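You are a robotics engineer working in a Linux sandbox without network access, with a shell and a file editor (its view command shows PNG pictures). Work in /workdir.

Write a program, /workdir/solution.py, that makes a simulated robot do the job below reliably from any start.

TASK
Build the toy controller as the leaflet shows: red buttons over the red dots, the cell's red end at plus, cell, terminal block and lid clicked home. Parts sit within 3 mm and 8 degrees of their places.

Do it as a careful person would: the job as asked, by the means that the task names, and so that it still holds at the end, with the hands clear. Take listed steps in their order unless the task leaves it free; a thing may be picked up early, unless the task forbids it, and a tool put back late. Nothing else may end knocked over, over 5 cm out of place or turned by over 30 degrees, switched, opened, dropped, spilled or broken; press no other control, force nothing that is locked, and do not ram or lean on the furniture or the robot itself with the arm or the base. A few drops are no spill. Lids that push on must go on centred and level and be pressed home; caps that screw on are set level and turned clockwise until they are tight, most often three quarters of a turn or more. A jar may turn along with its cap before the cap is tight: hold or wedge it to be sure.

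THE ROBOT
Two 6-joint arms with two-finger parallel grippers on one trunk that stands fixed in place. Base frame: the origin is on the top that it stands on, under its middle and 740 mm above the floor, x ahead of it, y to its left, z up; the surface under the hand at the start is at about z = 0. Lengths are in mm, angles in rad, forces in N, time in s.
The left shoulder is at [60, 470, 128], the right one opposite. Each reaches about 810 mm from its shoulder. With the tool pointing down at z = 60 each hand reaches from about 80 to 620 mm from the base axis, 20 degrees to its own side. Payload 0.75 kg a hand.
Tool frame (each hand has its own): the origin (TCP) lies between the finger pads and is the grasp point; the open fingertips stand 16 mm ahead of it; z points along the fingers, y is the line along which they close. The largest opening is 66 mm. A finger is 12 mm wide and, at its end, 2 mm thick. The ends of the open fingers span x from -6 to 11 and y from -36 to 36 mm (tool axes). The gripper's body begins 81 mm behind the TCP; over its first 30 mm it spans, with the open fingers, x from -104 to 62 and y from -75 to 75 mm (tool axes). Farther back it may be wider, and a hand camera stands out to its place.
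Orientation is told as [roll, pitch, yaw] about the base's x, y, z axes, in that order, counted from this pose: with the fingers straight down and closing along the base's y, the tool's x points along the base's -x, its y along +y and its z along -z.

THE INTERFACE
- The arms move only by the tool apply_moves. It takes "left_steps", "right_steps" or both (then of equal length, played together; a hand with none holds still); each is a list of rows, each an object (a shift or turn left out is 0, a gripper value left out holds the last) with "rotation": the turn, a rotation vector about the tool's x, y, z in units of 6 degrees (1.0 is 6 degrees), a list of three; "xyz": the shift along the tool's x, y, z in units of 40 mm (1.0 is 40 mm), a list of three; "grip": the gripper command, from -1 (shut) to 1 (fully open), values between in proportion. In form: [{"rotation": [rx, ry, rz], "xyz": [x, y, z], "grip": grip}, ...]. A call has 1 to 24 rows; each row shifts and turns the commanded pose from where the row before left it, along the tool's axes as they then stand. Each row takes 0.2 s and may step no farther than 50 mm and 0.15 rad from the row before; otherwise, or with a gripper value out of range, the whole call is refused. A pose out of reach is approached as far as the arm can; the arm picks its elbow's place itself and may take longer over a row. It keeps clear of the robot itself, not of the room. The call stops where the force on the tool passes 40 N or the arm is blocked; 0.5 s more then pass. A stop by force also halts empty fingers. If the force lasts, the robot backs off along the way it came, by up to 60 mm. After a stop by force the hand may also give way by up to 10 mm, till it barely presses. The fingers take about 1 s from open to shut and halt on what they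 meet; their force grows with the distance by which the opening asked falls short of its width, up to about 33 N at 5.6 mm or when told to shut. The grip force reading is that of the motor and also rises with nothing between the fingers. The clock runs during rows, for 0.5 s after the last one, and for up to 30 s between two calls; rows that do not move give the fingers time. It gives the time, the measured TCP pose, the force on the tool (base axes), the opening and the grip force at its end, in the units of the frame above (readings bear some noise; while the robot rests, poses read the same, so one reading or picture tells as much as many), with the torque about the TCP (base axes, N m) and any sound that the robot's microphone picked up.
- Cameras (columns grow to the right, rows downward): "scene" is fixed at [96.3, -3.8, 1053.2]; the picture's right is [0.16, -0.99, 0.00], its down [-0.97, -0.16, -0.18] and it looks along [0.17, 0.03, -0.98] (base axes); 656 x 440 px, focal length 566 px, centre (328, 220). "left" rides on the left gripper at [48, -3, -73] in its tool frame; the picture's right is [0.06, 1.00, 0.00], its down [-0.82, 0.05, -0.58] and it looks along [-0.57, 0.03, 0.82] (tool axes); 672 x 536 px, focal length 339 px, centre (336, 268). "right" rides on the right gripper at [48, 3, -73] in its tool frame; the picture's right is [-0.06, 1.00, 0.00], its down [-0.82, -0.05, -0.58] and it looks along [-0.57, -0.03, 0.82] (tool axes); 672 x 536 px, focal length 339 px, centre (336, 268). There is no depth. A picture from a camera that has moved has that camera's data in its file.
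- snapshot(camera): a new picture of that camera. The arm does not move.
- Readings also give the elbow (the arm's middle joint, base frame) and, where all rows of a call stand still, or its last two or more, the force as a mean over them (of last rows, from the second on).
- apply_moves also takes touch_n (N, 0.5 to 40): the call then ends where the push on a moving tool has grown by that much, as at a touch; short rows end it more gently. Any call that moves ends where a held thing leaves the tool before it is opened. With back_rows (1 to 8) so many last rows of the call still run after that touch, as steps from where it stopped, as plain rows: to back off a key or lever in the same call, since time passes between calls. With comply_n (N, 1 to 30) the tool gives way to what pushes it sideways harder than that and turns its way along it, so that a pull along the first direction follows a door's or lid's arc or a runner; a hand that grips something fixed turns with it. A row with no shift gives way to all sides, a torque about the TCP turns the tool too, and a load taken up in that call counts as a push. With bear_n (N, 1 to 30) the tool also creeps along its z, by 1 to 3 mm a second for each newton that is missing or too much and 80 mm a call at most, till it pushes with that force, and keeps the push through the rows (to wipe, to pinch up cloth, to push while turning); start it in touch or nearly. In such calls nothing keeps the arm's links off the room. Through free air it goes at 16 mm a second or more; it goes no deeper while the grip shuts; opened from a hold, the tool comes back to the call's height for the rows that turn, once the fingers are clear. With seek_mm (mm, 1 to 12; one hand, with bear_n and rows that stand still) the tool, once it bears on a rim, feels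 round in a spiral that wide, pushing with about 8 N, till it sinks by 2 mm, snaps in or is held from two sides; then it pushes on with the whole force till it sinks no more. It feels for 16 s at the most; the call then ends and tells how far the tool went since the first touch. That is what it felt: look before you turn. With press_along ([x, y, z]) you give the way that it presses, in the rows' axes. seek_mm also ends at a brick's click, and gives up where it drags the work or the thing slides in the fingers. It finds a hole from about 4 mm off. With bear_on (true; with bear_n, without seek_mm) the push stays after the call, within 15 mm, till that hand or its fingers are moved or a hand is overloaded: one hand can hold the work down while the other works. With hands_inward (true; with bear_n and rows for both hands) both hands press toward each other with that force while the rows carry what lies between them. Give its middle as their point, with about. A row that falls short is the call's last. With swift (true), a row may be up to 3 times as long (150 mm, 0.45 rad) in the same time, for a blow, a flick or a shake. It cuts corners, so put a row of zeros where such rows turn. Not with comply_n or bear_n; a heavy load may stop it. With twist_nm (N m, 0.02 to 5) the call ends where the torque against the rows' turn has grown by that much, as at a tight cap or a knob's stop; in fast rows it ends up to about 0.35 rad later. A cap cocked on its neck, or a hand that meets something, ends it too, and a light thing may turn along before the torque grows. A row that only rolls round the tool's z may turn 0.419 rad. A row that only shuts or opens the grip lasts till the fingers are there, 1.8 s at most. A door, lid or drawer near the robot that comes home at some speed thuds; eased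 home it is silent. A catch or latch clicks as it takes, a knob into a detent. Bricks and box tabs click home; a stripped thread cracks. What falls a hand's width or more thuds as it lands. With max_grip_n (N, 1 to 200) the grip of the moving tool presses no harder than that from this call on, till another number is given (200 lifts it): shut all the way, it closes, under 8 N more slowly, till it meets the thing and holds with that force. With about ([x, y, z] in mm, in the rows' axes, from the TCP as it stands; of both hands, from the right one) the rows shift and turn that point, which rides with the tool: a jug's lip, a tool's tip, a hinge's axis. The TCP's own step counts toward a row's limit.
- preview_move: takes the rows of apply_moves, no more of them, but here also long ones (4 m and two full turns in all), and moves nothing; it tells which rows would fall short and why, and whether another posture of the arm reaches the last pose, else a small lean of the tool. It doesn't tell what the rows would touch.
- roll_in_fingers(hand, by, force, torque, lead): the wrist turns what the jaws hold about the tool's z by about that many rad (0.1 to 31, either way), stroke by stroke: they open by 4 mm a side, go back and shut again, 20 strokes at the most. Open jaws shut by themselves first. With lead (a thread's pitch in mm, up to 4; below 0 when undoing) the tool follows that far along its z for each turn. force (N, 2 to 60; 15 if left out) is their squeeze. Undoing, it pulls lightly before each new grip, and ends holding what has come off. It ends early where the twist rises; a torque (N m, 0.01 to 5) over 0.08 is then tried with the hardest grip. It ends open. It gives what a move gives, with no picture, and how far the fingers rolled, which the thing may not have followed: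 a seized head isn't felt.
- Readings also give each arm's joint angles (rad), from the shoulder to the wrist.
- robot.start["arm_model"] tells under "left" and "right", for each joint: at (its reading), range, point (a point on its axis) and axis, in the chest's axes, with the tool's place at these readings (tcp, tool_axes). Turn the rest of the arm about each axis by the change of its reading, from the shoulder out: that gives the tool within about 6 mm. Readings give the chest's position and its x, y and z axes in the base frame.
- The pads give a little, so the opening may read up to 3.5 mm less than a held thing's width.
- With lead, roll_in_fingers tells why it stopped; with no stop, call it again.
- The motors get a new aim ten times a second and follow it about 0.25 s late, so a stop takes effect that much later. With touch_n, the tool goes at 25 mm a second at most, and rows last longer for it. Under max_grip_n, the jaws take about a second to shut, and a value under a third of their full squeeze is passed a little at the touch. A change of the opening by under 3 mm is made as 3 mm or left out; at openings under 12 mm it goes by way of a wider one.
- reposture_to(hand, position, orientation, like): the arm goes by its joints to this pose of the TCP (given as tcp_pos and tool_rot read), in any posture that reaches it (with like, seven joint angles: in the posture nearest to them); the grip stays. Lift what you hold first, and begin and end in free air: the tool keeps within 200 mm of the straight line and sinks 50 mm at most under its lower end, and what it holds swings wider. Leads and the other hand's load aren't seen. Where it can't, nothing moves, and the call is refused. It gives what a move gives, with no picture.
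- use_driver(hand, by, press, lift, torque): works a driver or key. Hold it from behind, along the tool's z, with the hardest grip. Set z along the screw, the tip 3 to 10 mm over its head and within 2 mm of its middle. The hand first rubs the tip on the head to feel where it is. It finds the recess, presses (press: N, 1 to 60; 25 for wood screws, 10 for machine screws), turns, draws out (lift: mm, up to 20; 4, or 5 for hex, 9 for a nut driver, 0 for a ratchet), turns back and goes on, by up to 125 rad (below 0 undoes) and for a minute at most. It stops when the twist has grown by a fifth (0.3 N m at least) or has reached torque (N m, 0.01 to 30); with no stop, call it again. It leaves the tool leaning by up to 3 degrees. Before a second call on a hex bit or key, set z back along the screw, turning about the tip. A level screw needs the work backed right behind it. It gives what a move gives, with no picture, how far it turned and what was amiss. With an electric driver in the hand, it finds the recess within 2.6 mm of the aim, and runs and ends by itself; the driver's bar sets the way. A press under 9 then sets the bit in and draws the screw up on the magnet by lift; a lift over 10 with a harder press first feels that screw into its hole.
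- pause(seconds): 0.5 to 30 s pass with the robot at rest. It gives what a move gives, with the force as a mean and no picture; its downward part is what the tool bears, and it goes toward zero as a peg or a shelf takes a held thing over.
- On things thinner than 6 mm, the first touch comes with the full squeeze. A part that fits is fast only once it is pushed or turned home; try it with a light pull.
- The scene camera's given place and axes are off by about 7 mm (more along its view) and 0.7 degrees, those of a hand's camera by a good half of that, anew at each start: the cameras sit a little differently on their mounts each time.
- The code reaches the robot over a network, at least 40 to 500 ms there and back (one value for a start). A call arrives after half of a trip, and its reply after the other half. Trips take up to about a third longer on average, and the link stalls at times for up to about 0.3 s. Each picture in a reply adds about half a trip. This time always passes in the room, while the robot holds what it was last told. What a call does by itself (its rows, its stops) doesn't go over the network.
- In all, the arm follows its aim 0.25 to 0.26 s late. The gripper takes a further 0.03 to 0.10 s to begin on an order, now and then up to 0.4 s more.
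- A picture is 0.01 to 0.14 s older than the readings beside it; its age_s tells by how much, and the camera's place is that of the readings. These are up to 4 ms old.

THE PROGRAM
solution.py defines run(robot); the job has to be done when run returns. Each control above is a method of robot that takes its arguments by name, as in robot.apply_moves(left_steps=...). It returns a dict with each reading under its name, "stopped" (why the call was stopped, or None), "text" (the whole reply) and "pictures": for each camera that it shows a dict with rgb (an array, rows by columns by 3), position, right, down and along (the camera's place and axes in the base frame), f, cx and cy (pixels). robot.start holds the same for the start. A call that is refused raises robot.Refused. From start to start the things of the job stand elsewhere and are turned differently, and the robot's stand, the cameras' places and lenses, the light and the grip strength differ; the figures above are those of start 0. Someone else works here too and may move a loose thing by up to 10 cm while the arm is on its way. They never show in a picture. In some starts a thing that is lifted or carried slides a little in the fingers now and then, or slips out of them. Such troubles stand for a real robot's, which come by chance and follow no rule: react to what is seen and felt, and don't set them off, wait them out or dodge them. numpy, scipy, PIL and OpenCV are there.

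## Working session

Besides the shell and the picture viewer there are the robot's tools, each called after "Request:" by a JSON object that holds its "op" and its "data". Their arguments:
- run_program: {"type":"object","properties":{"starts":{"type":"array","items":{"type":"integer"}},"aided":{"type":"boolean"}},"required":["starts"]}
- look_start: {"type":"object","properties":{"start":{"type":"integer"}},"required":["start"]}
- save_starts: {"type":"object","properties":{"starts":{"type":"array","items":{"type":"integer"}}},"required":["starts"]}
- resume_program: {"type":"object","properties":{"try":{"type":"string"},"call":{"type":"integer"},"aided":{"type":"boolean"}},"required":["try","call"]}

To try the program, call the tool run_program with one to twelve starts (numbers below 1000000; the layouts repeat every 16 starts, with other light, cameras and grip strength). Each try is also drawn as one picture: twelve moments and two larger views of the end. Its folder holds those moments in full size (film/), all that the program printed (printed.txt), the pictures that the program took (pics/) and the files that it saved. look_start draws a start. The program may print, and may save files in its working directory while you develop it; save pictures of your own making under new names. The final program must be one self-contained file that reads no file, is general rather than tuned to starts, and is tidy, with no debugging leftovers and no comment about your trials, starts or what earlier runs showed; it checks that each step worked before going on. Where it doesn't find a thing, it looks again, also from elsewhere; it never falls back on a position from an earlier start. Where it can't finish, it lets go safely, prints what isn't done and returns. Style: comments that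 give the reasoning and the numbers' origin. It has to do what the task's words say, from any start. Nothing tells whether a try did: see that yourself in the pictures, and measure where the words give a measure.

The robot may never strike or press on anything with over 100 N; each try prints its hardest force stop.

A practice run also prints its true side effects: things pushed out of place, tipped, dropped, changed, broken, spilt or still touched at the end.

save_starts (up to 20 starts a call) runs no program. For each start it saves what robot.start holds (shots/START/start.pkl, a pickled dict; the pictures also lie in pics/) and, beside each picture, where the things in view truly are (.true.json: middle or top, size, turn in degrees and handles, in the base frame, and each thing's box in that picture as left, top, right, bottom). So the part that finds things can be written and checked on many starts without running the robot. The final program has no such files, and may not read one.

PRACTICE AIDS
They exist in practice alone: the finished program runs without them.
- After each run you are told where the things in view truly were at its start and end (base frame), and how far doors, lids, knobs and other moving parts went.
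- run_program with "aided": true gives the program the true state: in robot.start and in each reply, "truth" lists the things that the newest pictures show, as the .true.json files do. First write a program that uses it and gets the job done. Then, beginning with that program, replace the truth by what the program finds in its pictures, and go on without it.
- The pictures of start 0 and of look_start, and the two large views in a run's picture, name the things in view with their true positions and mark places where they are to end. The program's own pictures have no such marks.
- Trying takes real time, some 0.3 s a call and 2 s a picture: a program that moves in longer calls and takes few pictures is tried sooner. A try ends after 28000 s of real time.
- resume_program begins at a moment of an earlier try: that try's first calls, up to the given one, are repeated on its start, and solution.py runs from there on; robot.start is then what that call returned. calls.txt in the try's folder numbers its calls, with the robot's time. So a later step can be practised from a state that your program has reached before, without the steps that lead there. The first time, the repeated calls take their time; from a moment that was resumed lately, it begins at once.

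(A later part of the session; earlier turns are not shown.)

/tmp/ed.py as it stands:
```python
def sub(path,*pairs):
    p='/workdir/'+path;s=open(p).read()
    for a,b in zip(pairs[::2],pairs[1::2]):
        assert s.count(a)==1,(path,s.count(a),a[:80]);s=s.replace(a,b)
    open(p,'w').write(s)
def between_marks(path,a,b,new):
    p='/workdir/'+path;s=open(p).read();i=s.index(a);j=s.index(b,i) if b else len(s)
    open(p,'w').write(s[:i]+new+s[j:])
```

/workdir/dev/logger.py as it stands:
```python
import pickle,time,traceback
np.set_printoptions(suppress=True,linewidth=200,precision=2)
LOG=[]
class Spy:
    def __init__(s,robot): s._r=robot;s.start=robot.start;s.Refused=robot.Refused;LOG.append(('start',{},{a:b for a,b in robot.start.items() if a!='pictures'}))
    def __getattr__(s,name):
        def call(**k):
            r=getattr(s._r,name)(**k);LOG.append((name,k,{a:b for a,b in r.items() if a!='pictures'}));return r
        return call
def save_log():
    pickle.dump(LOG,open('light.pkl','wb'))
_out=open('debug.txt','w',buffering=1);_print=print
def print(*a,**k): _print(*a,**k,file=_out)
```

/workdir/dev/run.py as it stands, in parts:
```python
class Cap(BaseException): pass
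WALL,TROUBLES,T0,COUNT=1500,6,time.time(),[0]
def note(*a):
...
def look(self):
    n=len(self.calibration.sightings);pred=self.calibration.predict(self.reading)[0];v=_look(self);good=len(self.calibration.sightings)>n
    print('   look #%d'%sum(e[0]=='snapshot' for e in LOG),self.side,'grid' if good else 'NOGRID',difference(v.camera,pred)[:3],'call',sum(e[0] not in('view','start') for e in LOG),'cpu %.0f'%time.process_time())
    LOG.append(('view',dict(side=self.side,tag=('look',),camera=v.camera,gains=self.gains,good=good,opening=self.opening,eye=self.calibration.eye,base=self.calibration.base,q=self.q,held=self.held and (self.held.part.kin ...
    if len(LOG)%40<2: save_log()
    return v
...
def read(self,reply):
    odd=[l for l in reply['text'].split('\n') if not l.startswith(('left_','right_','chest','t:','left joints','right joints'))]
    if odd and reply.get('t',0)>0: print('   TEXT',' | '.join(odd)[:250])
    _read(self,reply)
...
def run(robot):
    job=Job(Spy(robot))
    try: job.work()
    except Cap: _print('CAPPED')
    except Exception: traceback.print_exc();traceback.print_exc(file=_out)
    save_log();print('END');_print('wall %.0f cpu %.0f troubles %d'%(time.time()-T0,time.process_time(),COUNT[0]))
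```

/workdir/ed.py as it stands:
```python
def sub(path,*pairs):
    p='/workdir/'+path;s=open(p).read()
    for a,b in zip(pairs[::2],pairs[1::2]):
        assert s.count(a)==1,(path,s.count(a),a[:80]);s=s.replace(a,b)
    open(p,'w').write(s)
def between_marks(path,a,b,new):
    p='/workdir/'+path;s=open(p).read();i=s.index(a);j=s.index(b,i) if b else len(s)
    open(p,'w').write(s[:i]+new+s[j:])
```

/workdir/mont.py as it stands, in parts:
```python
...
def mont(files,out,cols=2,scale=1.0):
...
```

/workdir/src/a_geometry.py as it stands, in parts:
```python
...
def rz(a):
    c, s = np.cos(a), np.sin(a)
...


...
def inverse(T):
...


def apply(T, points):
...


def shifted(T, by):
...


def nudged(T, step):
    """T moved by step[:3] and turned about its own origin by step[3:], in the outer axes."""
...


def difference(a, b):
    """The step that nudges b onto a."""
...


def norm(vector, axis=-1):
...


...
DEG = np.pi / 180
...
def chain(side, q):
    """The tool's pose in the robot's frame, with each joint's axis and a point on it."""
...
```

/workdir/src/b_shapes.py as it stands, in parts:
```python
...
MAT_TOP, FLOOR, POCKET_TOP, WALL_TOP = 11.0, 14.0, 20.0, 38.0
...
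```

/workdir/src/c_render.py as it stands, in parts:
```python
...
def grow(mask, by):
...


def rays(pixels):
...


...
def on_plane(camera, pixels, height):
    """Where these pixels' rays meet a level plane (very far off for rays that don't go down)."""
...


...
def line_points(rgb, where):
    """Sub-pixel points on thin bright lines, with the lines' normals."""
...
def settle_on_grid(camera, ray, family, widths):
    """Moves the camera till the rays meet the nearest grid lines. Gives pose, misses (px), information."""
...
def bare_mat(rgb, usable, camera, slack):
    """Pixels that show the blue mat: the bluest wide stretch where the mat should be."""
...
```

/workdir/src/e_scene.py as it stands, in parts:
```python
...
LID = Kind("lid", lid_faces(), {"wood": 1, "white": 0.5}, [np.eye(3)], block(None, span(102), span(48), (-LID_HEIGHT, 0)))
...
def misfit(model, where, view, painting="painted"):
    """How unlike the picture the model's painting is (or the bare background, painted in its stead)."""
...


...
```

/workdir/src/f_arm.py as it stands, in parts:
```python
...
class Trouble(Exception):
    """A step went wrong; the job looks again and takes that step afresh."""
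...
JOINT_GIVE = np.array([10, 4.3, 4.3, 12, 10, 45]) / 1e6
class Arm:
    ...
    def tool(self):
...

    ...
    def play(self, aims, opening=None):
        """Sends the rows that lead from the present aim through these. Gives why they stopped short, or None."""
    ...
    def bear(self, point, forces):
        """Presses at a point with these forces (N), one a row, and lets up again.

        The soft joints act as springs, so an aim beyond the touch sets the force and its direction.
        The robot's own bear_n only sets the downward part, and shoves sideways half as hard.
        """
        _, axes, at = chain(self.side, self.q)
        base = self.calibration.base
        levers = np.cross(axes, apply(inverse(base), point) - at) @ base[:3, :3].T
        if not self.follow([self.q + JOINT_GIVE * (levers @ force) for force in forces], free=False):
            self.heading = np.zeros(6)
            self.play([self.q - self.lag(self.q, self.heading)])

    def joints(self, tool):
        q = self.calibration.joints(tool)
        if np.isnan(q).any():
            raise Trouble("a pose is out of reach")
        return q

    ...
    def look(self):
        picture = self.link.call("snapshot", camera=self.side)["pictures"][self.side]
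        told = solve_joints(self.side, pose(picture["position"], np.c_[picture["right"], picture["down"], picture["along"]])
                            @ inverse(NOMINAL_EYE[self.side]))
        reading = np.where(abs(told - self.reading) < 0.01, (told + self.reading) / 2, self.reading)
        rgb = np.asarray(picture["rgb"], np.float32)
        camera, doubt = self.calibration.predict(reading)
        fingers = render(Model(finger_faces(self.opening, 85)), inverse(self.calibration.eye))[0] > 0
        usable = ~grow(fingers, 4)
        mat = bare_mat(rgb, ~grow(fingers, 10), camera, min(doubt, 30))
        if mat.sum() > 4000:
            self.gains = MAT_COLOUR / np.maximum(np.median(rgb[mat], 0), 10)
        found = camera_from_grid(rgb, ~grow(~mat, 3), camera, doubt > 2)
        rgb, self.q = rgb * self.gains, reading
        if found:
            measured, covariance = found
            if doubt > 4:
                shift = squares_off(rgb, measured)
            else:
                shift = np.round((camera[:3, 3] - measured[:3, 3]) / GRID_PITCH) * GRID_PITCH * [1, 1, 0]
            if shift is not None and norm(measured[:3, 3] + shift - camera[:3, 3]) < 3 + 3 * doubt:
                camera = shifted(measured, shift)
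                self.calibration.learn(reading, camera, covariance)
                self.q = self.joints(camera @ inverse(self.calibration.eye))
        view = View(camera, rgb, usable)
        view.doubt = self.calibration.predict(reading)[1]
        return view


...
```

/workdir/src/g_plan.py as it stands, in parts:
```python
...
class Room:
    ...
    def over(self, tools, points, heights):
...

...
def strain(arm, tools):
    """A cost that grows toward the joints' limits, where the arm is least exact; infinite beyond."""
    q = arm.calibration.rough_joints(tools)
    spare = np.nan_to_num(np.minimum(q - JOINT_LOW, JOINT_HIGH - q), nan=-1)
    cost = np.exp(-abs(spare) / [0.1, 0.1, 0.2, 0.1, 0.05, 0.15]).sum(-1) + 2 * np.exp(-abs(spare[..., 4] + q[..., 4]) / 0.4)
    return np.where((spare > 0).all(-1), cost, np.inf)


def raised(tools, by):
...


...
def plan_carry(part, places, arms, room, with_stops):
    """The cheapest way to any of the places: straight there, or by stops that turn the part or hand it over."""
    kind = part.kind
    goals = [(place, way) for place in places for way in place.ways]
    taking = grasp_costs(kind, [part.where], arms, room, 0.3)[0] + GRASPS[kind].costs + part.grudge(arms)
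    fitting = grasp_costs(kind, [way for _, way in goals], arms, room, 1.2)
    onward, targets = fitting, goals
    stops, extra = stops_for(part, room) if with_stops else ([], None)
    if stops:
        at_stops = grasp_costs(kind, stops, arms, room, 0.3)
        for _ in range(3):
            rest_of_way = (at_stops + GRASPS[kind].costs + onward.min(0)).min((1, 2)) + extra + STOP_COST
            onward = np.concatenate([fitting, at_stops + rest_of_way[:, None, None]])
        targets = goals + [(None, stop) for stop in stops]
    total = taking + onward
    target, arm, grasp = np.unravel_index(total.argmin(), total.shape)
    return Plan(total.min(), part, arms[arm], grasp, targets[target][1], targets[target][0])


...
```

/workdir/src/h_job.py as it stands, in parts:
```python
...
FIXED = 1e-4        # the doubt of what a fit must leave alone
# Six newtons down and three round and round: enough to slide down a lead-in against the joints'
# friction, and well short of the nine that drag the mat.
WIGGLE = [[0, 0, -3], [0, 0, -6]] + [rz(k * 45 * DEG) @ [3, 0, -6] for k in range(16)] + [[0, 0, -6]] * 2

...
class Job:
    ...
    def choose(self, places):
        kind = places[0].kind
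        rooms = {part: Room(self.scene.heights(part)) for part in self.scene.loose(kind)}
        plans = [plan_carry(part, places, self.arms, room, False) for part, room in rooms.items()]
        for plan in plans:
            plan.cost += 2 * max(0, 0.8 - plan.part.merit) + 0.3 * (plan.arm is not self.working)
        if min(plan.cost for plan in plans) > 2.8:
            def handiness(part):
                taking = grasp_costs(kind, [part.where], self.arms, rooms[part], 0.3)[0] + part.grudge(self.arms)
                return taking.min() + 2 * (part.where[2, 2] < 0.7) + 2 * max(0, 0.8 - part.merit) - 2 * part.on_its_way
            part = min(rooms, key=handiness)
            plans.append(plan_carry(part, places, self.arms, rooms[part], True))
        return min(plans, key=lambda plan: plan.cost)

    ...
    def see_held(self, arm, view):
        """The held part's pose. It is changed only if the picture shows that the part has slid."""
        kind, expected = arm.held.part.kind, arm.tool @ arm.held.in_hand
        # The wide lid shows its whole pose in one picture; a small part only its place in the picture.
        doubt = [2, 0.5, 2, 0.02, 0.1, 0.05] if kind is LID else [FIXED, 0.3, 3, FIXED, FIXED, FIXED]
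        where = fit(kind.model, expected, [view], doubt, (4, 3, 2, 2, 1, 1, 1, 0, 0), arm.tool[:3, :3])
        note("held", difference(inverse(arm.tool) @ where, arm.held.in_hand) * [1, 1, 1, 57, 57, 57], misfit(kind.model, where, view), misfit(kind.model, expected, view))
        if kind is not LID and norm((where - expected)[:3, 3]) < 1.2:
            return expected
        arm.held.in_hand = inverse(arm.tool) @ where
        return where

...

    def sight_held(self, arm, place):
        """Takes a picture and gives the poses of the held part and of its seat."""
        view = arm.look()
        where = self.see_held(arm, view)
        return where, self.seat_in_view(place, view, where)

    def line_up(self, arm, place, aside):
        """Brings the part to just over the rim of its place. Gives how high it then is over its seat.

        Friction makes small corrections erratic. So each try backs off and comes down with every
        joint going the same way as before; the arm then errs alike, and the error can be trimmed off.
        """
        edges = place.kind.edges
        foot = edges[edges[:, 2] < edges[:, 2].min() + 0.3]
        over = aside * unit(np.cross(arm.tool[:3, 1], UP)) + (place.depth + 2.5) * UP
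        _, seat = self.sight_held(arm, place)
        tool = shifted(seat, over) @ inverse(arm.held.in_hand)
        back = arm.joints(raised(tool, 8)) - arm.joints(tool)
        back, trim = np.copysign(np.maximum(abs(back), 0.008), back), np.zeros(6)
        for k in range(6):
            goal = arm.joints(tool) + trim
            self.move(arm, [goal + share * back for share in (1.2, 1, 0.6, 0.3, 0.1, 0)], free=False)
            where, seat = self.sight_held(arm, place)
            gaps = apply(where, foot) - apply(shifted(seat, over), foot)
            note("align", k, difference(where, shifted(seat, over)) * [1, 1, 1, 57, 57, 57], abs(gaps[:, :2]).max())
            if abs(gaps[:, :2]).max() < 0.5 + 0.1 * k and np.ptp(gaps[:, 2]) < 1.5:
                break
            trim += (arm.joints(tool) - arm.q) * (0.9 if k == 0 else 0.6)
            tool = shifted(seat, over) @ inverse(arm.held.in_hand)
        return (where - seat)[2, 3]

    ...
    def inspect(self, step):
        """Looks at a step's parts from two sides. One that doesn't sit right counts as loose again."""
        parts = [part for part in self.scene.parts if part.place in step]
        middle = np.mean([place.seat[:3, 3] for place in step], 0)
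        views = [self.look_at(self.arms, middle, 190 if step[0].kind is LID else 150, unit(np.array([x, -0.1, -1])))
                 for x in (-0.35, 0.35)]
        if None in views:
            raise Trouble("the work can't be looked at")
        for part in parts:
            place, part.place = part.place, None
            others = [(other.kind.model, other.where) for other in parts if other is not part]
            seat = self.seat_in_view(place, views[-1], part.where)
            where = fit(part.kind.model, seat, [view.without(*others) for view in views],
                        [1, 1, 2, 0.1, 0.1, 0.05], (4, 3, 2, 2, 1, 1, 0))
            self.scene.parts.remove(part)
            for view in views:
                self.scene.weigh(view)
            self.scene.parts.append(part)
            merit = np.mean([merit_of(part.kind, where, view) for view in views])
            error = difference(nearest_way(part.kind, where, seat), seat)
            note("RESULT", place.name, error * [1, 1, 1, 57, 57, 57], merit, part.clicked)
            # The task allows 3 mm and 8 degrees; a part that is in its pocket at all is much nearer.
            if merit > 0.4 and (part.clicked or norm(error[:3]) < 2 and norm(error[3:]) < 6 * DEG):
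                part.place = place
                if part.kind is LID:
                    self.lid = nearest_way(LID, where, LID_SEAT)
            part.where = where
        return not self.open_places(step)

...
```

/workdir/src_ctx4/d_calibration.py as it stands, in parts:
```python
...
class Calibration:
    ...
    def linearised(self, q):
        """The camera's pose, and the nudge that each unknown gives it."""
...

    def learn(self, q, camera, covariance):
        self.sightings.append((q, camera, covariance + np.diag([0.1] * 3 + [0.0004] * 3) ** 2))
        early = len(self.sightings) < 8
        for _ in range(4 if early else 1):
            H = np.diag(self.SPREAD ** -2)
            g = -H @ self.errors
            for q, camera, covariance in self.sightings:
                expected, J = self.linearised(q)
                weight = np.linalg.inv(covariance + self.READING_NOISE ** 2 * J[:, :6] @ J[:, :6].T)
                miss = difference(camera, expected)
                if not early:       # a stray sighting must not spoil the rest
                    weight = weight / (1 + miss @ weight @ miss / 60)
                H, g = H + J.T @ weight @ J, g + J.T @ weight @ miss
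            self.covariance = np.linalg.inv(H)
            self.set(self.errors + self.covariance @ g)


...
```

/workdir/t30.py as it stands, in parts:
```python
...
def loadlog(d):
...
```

View /tmp/m.png

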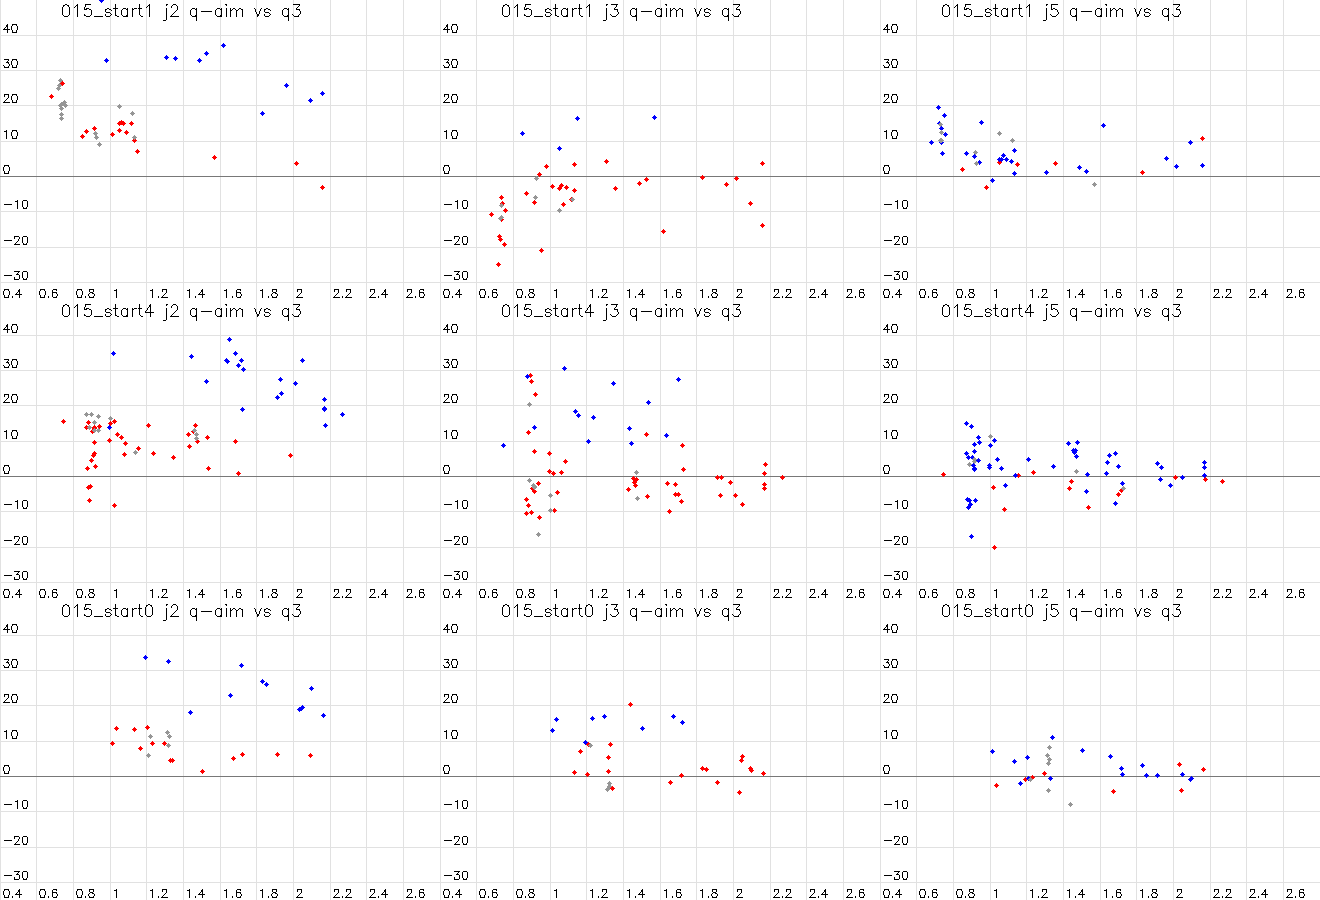

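```bash
cd /workdir && export OMP_NUM_THREADS=1 OPENBLAS_NUM_THREADS=1; cat > t41.py <<'E'
exec(open('tl.py').read())
ims=[]
for d in sys.argv[1:]:
    L,V=loadlog(d)
    for i in range(1,len(V)):
        if V.meta[i]['good']: continue
        v=V[i];rgb=v.rgb/v.gains;mat=bare_mat(rgb,~grow(~v.usable,6),v.camera,1)
        pixels,normals=line_points(rgb,~grow(~mat,3));camera=v.camera
        near=norm(on_plane(camera,pixels,MAT_TOP)-camera[:3,3])<2.5*(camera[2,3]-MAT_TOP);ray,normals=rays(pixels[near]),normals[near]
        out=''
        if len(ray)>20:
            planes=np.cross(ray,np.c_[-normals[:,1],normals[:,0],np.zeros(len(ray))]);normal=planes@camera[:3,:3].T;family=(abs(normal[:,1])>abs(normal[:,0])).astype(int)
            c,miss,H=settle_on_grid(camera,ray,family,(8,5,3,2,1,.7,.5,.5));out=((abs(miss)<.8).mean().round(2),difference(c,camera)[:3],np.sqrt(np.diag(np.linalg.inv(H)))[:3]*1.5)
        print(d,i,v.tool[:3,3],mat.sum(),len(ray),out)
        im=np.clip(v.rgb*1.2,0,255).astype(np.uint8)[...,::-1].copy();im[mat&(np.indices(mat.shape).sum(0)%7==0)]=(255,0,0)
        for p in pixels[near].astype(int): im[p[1],p[0]]=(0,0,255)
        ims.append(im)
mont(ims[:6],'/tmp/m.png',3,.66)
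E
python3 t41.py 015_start1 015_start3 015_start0 015_start4
```

```text
015_start1 43 [-351.49   25.74   23.53] 8972 14 
015_start1 47 [-30.26   0.09  41.01] 35445 453 (np.float64(0.93), array([-0.75, -0.88, -3.41]), array([0.26, 1.16, 1.16]))
015_start3 22 [-167.53 -127.21   24.86] 3288 80 (np.float64(1.0), array([-0.81,  0.56, -0.38]), array([2.57, 2.72, 3.58]))
015_start3 50 [ -69.52 -114.16   24.35] 56061 97 (np.float64(0.98), array([-0.1 , 12.8 , -0.04]), array([1.22, 2.8 , 1.24]))
015_start0 37 [-155.55  -27.37   28.91] 114215 1008 (np.float64(0.59), array([ 0.68, -1.26, -1.85]), array([0.28, 0.11, 0.21]))
```

View /tmp/m.png

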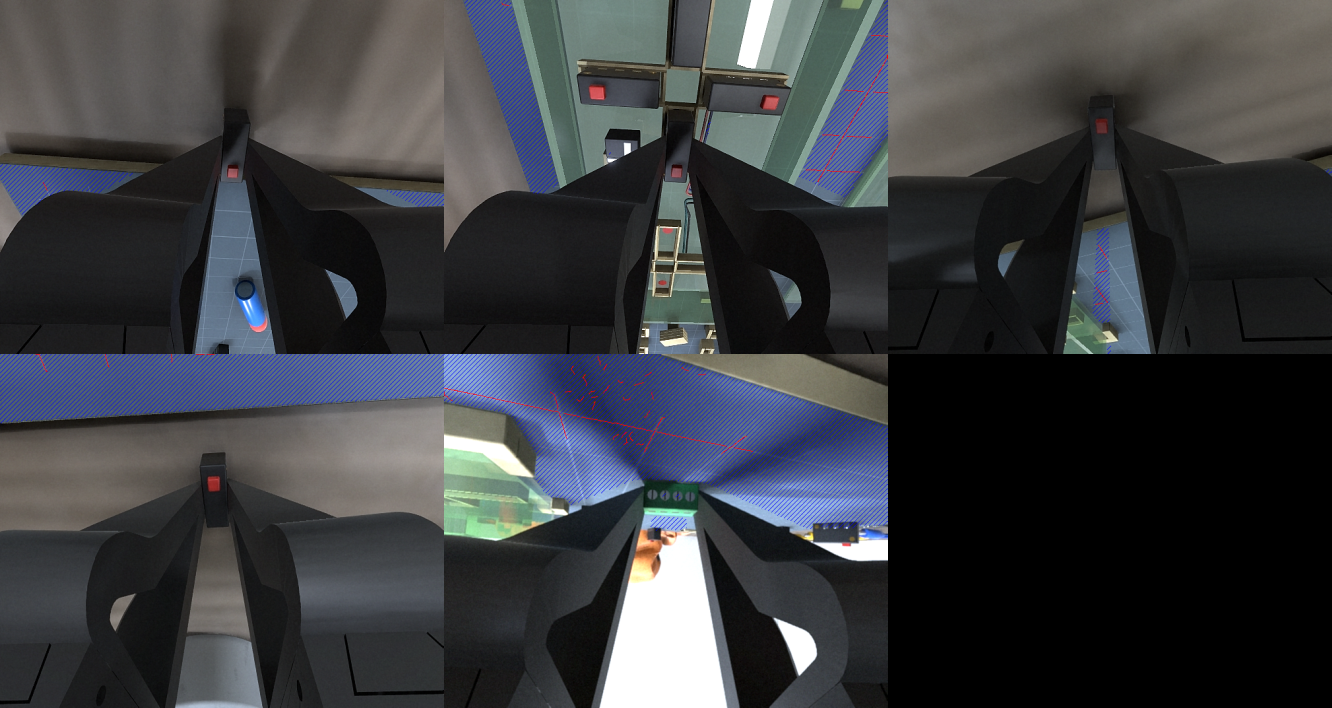

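```bash
cd /workdir && export OMP_NUM_THREADS=1 OPENBLAS_NUM_THREADS=1 && python3 - <<'E'
from ed import *
sub('src/d_calibration.py','''    def learn(self, q, camera, covariance):''','''    def weighed(self, q, camera, covariance):
        """The pose between a sighted one and the predicted one. A small patch of grid leaves much open."""
        expected, J = self.linearised(q)
        spread = self.READING_NOISE ** 2 * J[:, :6] @ J[:, :6].T + np.diag([0.3] * 3 + [0.0015] * 3) ** 2
        return nudged(expected, spread @ np.linalg.solve(spread + covariance, difference(camera, expected)))

    def learn(self, q, camera, covariance):''')
sub('src/f_arm.py','''                camera = shifted(measured, shift)
                self.calibration.learn(reading, camera, covariance)
''','''                self.calibration.learn(reading, shifted(measured, shift), covariance)
                camera = self.calibration.weighed(reading, shifted(measured, shift), covariance)
''','''< 3 + 3 * doubt:''','''< 5 + 3 * doubt:''')
between_marks('src/f_arm.py','''        _, axes, at = chain(self.side, self.q)
        base''','    def joints(self, tool):','''        _, axes, at = chain(self.side, self.q)
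        base = self.calibration.base
        bends = JOINT_GIVE * (np.array(forces) @ base[:3, :3] @ np.cross(axes, apply(inverse(base), point) - at).T)
        friction = self.lag_terms[:, 2] * (np.clip(bends / 0.002, -1, 1) - self.heading)
        self.play(list(self.aim + bends + friction))
        self.play([self.aim - self.in_step * (bends + friction)[-1]])

''')
sub('src/g_plan.py','''    cost = np.exp(-abs(spare) / [0.1, 0.1, 0.2, 0.1, 0.05, 0.15]).sum(-1) + 2 * np.exp(-abs(spare[..., 4] + q[..., 4]) / 0.4)
''','''    cost = np.exp(-abs(spare) / [0.1, 0.1, 0.2, 0.1, 0.05, 0.15]) @ [1, 1, 2, 1, 1, 1]
    cost += 2 * np.exp(-abs(spare[..., 4] + q[..., 4]) / 0.4)
''','''    goals = [(place, way) for place in places for way in place.ways]
''','''    goals = [(place, way) for place in places for way in place.ways]
    blocked = room.over(np.array([raised(place.seat, place.depth) for place, _ in goals]), kind.edges, room.heights) < -3
''','''    onward, targets = fitting, goals
''','''    fitting[blocked] = np.inf
    onward, targets = fitting, goals
''')
sub('src/h_job.py',
'''# Six newtons down and three round and round: enough to slide down a lead-in against the joints'
# friction, and well short of the nine that drag the mat.
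WIGGLE = [[0, 0, -3], [0, 0, -6]] + [rz(k * 45 * DEG) @ [3, 0, -6] for k in range(16)] + [[0, 0, -6]] * 2''',
'''# Five newtons more down and three round and round: enough to slide down a lead-in against the
# joints' friction, and well short of the nine that drag the mat.
WIGGLE = [[0, 0, -2], [0, 0, -5]] + [rz(k * 45 * DEG) @ [3, 0, -5] for k in range(16)] + [[0, 0, -5]] * 2''',
'''            part = min(rooms, key=handiness)
            plans.append(plan_carry(part, places, self.arms, rooms[part], True))
''','''            for part in sorted(rooms, key=handiness):
                plans.append(plan_carry(part, places, self.arms, rooms[part], True))
                if np.isfinite(plans[-1].cost):
                    break
''',
'''        if kind is not LID and norm((where - expected)[:3, 3]) < 1.2:
            return expected
''','''        if kind is not LID and (norm((where - expected)[:3, 3]) < 1.2
                                or misfit(kind.model, where, view) > misfit(kind.model, expected, view) - 0.06):
            return expected
''',
'''    def sight_held(self, arm, place):
        """Takes a picture and gives the poses of the held part and of its seat."""
        view = arm.look()
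        where = self.see_held(arm, view)
''','''    def sight_held(self, arm, place, in_the_open=True):
        """Takes a picture and gives the poses of the held part and of its seat."""
        view = arm.look()
        where = self.see_held(arm, view) if in_the_open or place.kind is LID else arm.tool @ arm.held.in_hand
''',
'''                where, seat = self.sight_held(arm, place)
                error''','''                where, seat = self.sight_held(arm, place, in_the_open=False)
                error''',
'''            trim += (arm.joints(tool) - arm.q) * (0.9 if k == 0 else 0.6)
''','''            if gaps[:, 2].min() > 5 and k > 0:
                raise Trouble(f"something is in the way of the {place.kind.name}")
            trim += (arm.joints(tool) - arm.q) * (0.8 if k == 0 else 0.5)
''',
'''            # The task allows 3 mm and 8 degrees; a part that is in its pocket at all is much nearer.
            if merit > 0.4 and (part.clicked or norm(error[:3]) < 2 and norm(error[3:]) < 6 * DEG):''',
'''            # The task allows 3 mm and 8 degrees; a part caught on a lead-in stands 2 mm high or more.
            if merit > 0.4 and (part.clicked or norm(error[:3]) < 2.5 and error[2] < 1.6 and norm(error[3:]) < 8 * DEG):''')
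sub('dev/run.py','WALL,TROUBLES,T0,COUNT=1500,6','WALL,TROUBLES,T0,COUNT=3000,8')
E
grep -n "spare\[..., 4\]" src/g_plan.py; python3 build.py dev/logger.py dev/run.py
```

```text
48:    cost += 2 * np.exp(-abs(spare[..., 4] + q[..., 4]) / 0.4)
1997 lines
```

```bash
cd /workdir && export OMP_NUM_THREADS=1 OPENBLAS_NUM_THREADS=1 && python3 - <<'E'
from ed import *
sub('src/f_arm.py','''        self.play(list(self.aim + bends + friction))
        self.play([self.aim - self.in_step * (bends + friction)[-1]])
''','''        start = self.aim
        if not self.play(list(start + bends + friction)):
            self.play([start])
''')
sub('src/g_plan.py','''    cost += 2 * np.exp(-abs(spare[..., 4] + q[..., 4]) / 0.4)
    return np.where((spare > 0).all(-1), cost, np.inf)''','''    straight_wrist = 3 * np.exp(-abs(q[..., 4]) / 0.2)
    return np.where((spare > 0).all(-1), cost + straight_wrist, np.inf)''')
E
python3 build.py dev/logger.py dev/run.py
```

```text
1998 lines
```

Request:
{"op": "run_program", "data": {"starts": [2,5,7,11,14,6], "aided": true}}

```text
start 2: the program ran to its end; ended at 1152 s after 704 calls; force stops 0; side effects: none; picture: runs/016_start2/film.png
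truly, at the start (base frame, mm): large micro switch middle [313.0, 282.0, 20.0], turned 101.0 degrees; large micro switch middle [210.0, 113.0, 20.0], turned 120.0 degrees; large micro switch middle [280.0, 187.0, 20.0], turned 56.0 degrees; large micro switch middle [480.0, 105.0, 20.0], turned 166.0 degrees; large micro switch middle [346.0, 187.0, 20.0], turned -49.0 degrees; large micro switch middle [418.0, 143.0, 20.0], turned -163.0 degrees; wooden key pad middle [296.0, -260.0, 21.0], turned 152.0 degrees; wooden key pad middle [308.0, -210.0, 21.0], turned -60.0 degrees; wooden key pad middle [363.0, -220.0, 21.0], turned 166.0 degrees; wooden key pad middle [394.0, -341.0, 21.0], turned 69.0 degrees; wooden key pad middle [321.0, -326.0, 21.0], turned -151.0 degrees; wooden key pad middle [251.0, -359.0, 21.0], turned 101.0 degrees; wooden key pad middle [448.0, -219.0, 21.0], turned -163.0 degrees; wooden key pad middle [422.0, -279.0, 21.0], turned 6.0 degrees; rechargeable cell middle [416.0, 265.0, 18.0], turned 46.0 degrees; terminal block middle [497.0, 181.0, 17.0], turned 21.0 degrees
truly, at the end (base frame, mm): large micro switch middle [283.0, 0.0, 23.0], turned -89.0 degrees; large micro switch middle [306.0, -93.0, 23.0], turned -1.0 degrees; large micro switch middle [260.0, -93.0, 23.0], turned 180.0 degrees; large micro switch middle [306.0, 23.0, 23.0], turned 0.0 degrees; large micro switch middle [283.0, -70.0, 23.0], turned 90.0 degrees; large micro switch middle [260.0, 23.0, 23.0], turned -179.0 degrees; large micro switch middle [283.0, 46.0, 23.0], turned 90.0 degrees; wooden key pad middle [283.0, -123.0, 43.0], turned 180.0 degrees; rechargeable cell middle [259.0, -35.0, 21.0], turned -91.0 degrees; terminal block middle [307.0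, -35.0, 22.0], turned 91.0 degrees; controller lid middle [283.0, -35.0, 42.0], turned -90.0 degrees; black plug middle [294.0, 426.0, 6.0], turned -1.0 degrees; red plug middle [261.0, 426.0, 6.0], turned -179.0 degrees; black plug middle [336.0, 426.0, 6.0], turned -179.0 degrees; blue plug middle [369.0, 426.0, 6.0], turned -1.0 degrees; red plug middle [219.0, 426.0, 6.0], turned -1.0 degrees
wall 1955 cpu 217 troubles 2

start 5: the program ran to its end; ended at 954 s after 513 calls; force stops 0; side effects: none; picture: runs/016_start5/film.png
truly, at the start (base frame, mm): large micro switch middle [282.0, 235.0, 20.0], turned 31.0 degrees; large micro switch middle [209.0, 203.0, 20.0], turned -22.0 degrees; large micro switch middle [188.0, 135.0, 9.0], turned -90.0 degrees; large micro switch middle [193.0, 316.0, 9.0], turned -117.0 degrees; large micro switch middle [429.0, 149.0, 20.0], turned 158.0 degrees; large micro switch middle [349.0, 224.0, 20.0], turned -164.0 degrees; large micro switch middle [429.0, 192.0, 20.0], turned -40.0 degrees; large micro switch middle [330.0, 96.0, 20.0], turned 80.0 degrees; wooden key pad middle [279.0, -272.0, 21.0], turned 137.0 degrees; wooden key pad middle [424.0, -194.0, 21.0], turned 62.0 degrees; wooden key pad middle [472.0, -198.0, 21.0], turned -93.0 degrees; wooden key pad middle [288.0, -373.0, 21.0], turned 104.0 degrees; wooden key pad middle [410.0, -353.0, 21.0], turned -103.0 degrees; wooden key pad middle [311.0, -319.0, 21.0], turned 0.0 degrees; wooden key pad middle [476.0, -257.0, 21.0], turned 27.0 degrees; wooden key pad middle [396.0, -261.0, 21.0], turned -109.0 degrees
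truly, at the end (base frame, mm): large micro switch middle [283.0, -70.0, 23.0], turned 90.0 degrees; large micro switch middle [283.0, -116.0, 23.0], turned -90.0 degrees; large micro switch middle [307.0, -93.0, 23.0], turned 0.0 degrees; large micro switch middle [260.0, -93.0, 23.0], turned -180.0 degrees; large micro switch middle [283.0, 46.0, 23.0], turned 90.0 degrees; large micro switch middle [306.0, 23.0, 23.0], turned 0.0 degrees; large micro switch middle [283.0, 0.0, 23.0], turned -90.0 degrees; large micro switch middle [260.0, 23.0, 23.0], turned -180.0 degrees; wooden key pad middle [284.0, -63.0, 43.0], turned -180.0 degrees; wooden key pad middle [283.0, -7.0, 43.0], turned -180.0 degrees; wooden key pad middle [314.0, -93.0, 43.0], turned -90.0 degrees; wooden key pad middle [253.0, -93.0, 43.0], turned 90.0 degrees; wooden key pad middle [313.0, 24.0, 43.0], turned 90.0 degrees; wooden key pad middle [283.0, -123.0, 43.0], turned 0.0 degrees; wooden key pad middle [283.0, 53.0, 43.0], turned -180.0 degrees; wooden key pad middle [253.0, 23.0, 43.0], turned -89.0 degrees
wall 1568 cpu 175 troubles 1

start 7: the program ran to its end; ended at 624 s after 293 calls; force stops 2, the hardest at 42 N; side effects: none; picture: runs/016_start7/film.png
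truly, at the start (base frame, mm): large micro switch middle [218.0, 286.0, 20.0], turned -109.0 degrees; large micro switch middle [160.0, 158.0, 9.0], turned -162.0 degrees; large micro switch middle [234.0, 234.0, 20.0], turned -130.0 degrees; large micro switch middle [235.0, 342.0, 9.0], turned -141.0 degrees; large micro switch middle [497.0, 258.0, 20.0], turned 152.0 degrees; large micro switch middle [326.0, 179.0, 20.0], turned 138.0 degrees; large micro switch middle [410.0, 167.0, 20.0], turned -179.0 degrees; large micro switch middle [387.0, 215.0, 20.0], turned 66.0 degrees; wooden key pad middle [409.0, -205.0, 21.0], turned 93.0 degrees; wooden key pad middle [459.0, -241.0, 21.0], turned -40.0 degrees; wooden key pad middle [289.0, -239.0, 21.0], turned -136.0 degrees; wooden key pad middle [247.0, -396.0, 7.0], turned -152.0 degrees; wooden key pad middle [317.0, -343.0, 21.0], turned -125.0 degrees; wooden key pad middle [492.0, -193.0, 21.0], turned -132.0 degrees; wooden key pad middle [379.0, -256.0, 21.0], turned 1.0 degrees; wooden key pad middle [431.0, -324.0, 21.0], turned 168.0 degrees
truly, at the end (base frame, mm): large micro switch middle [218.0, 286.0, 20.0], turned -109.0 degrees; large micro switch middle [160.0, 158.0, 9.0], turned -162.0 degrees; large micro switch middle [234.0, 234.0, 20.0], turned -129.0 degrees; large micro switch middle [235.0, 342.0, 9.0], turned -141.0 degrees; large micro switch middle [497.0, 258.0, 20.0], turned 152.0 degrees; large micro switch middle [326.0, 179.0, 20.0], turned 138.0 degrees; large micro switch middle [410.0, 167.0, 20.0], turned -179.0 degrees; large micro switch middle [387.0, 215.0, 20.0], turned 66.0 degrees; wooden key pad middle [465.0, -232.0, 17.0], turned -2.0 degrees; wooden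 key pad middle [276.0, -219.0, 21.0], turned -142.0 degrees; wooden key pad middle [247.0, -396.0, 7.0], turned -152.0 degrees; wooden key pad middle [317.0, -343.0, 21.0], turned -125.0 degrees; wooden key pad middle [515.0, -196.0, 5.0], turned -5.0 degrees; wooden key pad middle [413.0, -354.0, 20.0], turned 68.0 degrees; terminal block middle [496.0, 129.0, 17.0], turned 98.0 degrees; controller lid middle [410.0, -38.0, 22.0], turned 97.0 degrees
wall 1258 cpu 255 troubles 3

start 11: the program ran to its end; ended at 795 s after 439 calls; force stops 0; side effects: none; picture: runs/016_start11/film.png
truly, at the start (base frame, mm): large micro switch middle [226.0, 368.0, 9.0], turned 4.0 degrees; large micro switch middle [172.0, 213.0, 9.0], turned -129.0 degrees; large micro switch middle [214.0, 157.0, 20.0], turned 17.0 degrees; large micro switch middle [180.0, 378.0, 9.0], turned 155.0 degrees; large micro switch middle [484.0, 304.0, 20.0], turned 3.0 degrees; large micro switch middle [373.0, 208.0, 20.0], turned 123.0 degrees; large micro switch middle [496.0, 273.0, 20.0], turned -25.0 degrees; large micro switch middle [489.0, 216.0, 20.0], turned 162.0 degrees; wooden key pad middle [284.0, -258.0, 21.0], turned -160.0 degrees; wooden key pad middle [489.0, -154.0, 21.0], turned 54.0 degrees; wooden key pad middle [442.0, -198.0, 21.0], turned 150.0 degrees; wooden key pad middle [296.0, -197.0, 21.0], turned 86.0 degrees; wooden key pad middle [436.0, -307.0, 21.0], turned 130.0 degrees; wooden key pad middle [367.0, -363.0, 10.0], turned 129.0 degrees; wooden key pad middle [401.0, -196.0, 21.0], turned 60.0 degrees; wooden key pad middle [366.0, -247.0, 21.0], turned 175.0 degrees
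truly, at the end (base frame, mm): large micro switch middle [307.0, -43.0, 23.0], turned 0.0 degrees; large micro switch middle [261.0, -43.0, 23.0], turned -180.0 degrees; large micro switch middle [284.0, -20.0, 23.0], turned 91.0 degrees; large micro switch middle [131.0, 367.0, 9.0], turned 154.0 degrees; large micro switch middle [307.0, 73.0, 23.0], turned 0.0 degrees; large micro switch middle [284.0, 96.0, 23.0], turned 90.0 degrees; large micro switch middle [283.0, 50.0, 23.0], turned -89.0 degrees; large micro switch middle [261.0, 73.0, 23.0], turned -179.0 degrees; wooden key pad middle [284.0, -258.0, 21.0], turned -160.0 degrees; wooden key pad middle [489.0, -154.0, 21.0], turned 54.0 degrees; wooden key pad middle [442.0, -198.0, 21.0], turned 150.0 degrees; wooden key pad middle [296.0, -197.0, 21.0], turned 86.0 degrees; wooden key pad middle [436.0, -307.0, 21.0], turned 130.0 degrees; wooden key pad middle [367.0, -363.0, 10.0], turned 129.0 degrees; wooden key pad middle [401.0, -196.0, 21.0], turned 60.0 degrees; rechargeable cell middle [260.0, 15.0, 21.0], turned -90.0 degrees
CAPPED
wall 1311 cpu 165 troubles 9

start 14: the program did not end by itself; ended at 329 s after 181 calls; force stops 0; side effects: none; picture: runs/016_start14/film.png
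truly, at the start (base frame, mm): large micro switch middle [274.0, 273.0, 20.0], turned 119.0 degrees; large micro switch middle [210.0, 125.0, 20.0], turned 70.0 degrees; large micro switch middle [189.0, 205.0, 14.0], turned -179.0 degrees; large micro switch middle [308.0, 255.0, 20.0], turned -85.0 degrees; large micro switch middle [516.0, 153.0, 5.0], turned 78.0 degrees; large micro switch middle [348.0, 238.0, 20.0], turned -96.0 degrees; large micro switch middle [483.0, 241.0, 20.0], turned 3.0 degrees; large micro switch middle [528.0, 75.0, 14.0], turned -67.0 degrees; wooden key pad middle [380.0, -330.0, 21.0], turned 152.0 degrees; wooden key pad middle [452.0, -300.0, 21.0], turned -134.0 degrees; wooden key pad middle [433.0, -241.0, 21.0], turned 62.0 degrees; wooden key pad middle [302.0, -220.0, 21.0], turned -147.0 degrees; wooden key pad middle [271.0, -307.0, 21.0], turned -32.0 degrees; wooden key pad middle [406.0, -372.0, 21.0], turned 156.0 degrees; wooden key pad middle [325.0, -310.0, 18.0], turned -138.0 degrees; wooden key pad middle [408.0, -287.0, 21.0], turned 34.0 degrees
truly, at the end (base frame, mm): large micro switch middle [274.0, 273.0, 20.0], turned 119.0 degrees; large micro switch middle [210.0, 125.0, 20.0], turned 70.0 degrees; large micro switch middle [189.0, 205.0, 14.0], turned -179.0 degrees; large micro switch middle [308.0, 255.0, 20.0], turned -85.0 degrees; large micro switch middle [516.0, 153.0, 5.0], turned 78.0 degrees; large micro switch middle [283.0, 46.0, 23.0], turned 90.0 degrees; large micro switch middle [261.0, 23.0, 23.0], turned -180.0 degrees; large micro switch middle [528.0, 75.0, 14.0], turned -67.0 degrees; wooden key pad middle [380.0, -330.0, 21.0], turned 152.0 degrees; wooden key pad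 middle [452.0, -300.0, 21.0], turned -134.0 degrees; wooden key pad middle [433.0, -241.0, 21.0], turned 62.0 degrees; wooden key pad middle [302.0, -220.0, 21.0], turned -147.0 degrees; wooden key pad middle [271.0, -307.0, 21.0], turned -32.0 degrees; wooden key pad middle [406.0, -372.0, 21.0], turned 156.0 degrees; wooden key pad middle [325.0, -310.0, 18.0], turned -138.0 degrees; wooden key pad middle [408.0, -287.0, 21.0], turned 34.0 degrees

start 6: the program ran to its end; ended at 1442 s after 610 calls; force stops 0; side effects: none; picture: runs/016_start6/film.png
truly, at the start (base frame, mm): large micro switch middle [300.0, 336.0, 20.0], turned 169.0 degrees; large micro switch middle [257.0, 210.0, 20.0], turned 48.0 degrees; large micro switch middle [192.0, 280.0, 15.0], turned -37.0 degrees; large micro switch middle [204.0, 382.0, 9.0], turned 140.0 degrees; large micro switch middle [323.0, 176.0, 20.0], turned 79.0 degrees; large micro switch middle [358.0, 146.0, 20.0], turned -2.0 degrees; large micro switch middle [402.0, 285.0, 20.0], turned 176.0 degrees; large micro switch middle [411.0, 224.0, 20.0], turned -53.0 degrees; wooden key pad middle [263.0, -338.0, 7.0], turned 108.0 degrees; wooden key pad middle [445.0, -254.0, 21.0], turned 65.0 degrees; wooden key pad middle [473.0, -136.0, 21.0], turned 83.0 degrees; wooden key pad middle [384.0, -172.0, 21.0], turned -98.0 degrees; wooden key pad middle [365.0, -339.0, 7.0], turned -171.0 degrees; wooden key pad middle [388.0, -349.0, 7.0], turned -171.0 degrees; wooden key pad middle [335.0, -217.0, 21.0], turned 52.0 degrees; wooden key pad middle [279.0, -213.0, 21.0], turned -28.0 degrees
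truly, at the end (base frame, mm): large micro switch middle [283.0, 96.0, 23.0], turned 90.0 degrees; large micro switch middle [283.0, -20.0, 23.0], turned 89.0 degrees; large micro switch middle [260.0, -43.0, 23.0], turned 179.0 degrees; large micro switch middle [305.0, -43.0, 23.0], turned 0.0 degrees; large micro switch middle [260.0, 97.0, 19.0], turned 99.0 degrees; large micro switch middle [306.0, 73.0, 23.0], turned 0.0 degrees; large micro switch middle [260.0, 73.0, 23.0], turned 180.0 degrees; large micro switch middle [283.0, 50.0, 23.0], turned -90.0 degrees; wooden key pad middle [263.0, -338.0, 7.0], turned 108.0 degrees; wooden key pad middle [445.0, -254.0, 21.0], turned 65.0 degrees; wooden key pad middle [473.0, -136.0, 21.0], turned 84.0 degrees; wooden key pad middle [384.0, -172.0, 21.0], turned -98.0 degrees; wooden key pad middle [365.0, -339.0, 7.0], turned -171.0 degrees; wooden key pad middle [388.0, -349.0, 7.0], turned -171.0 degrees; wooden key pad middle [279.0, -213.0, 21.0], turned -28.0 degrees; rechargeable cell middle [259.0, 15.0, 21.0], turned -91.0 degrees
wall 2499 cpu 641 troubles 1
```

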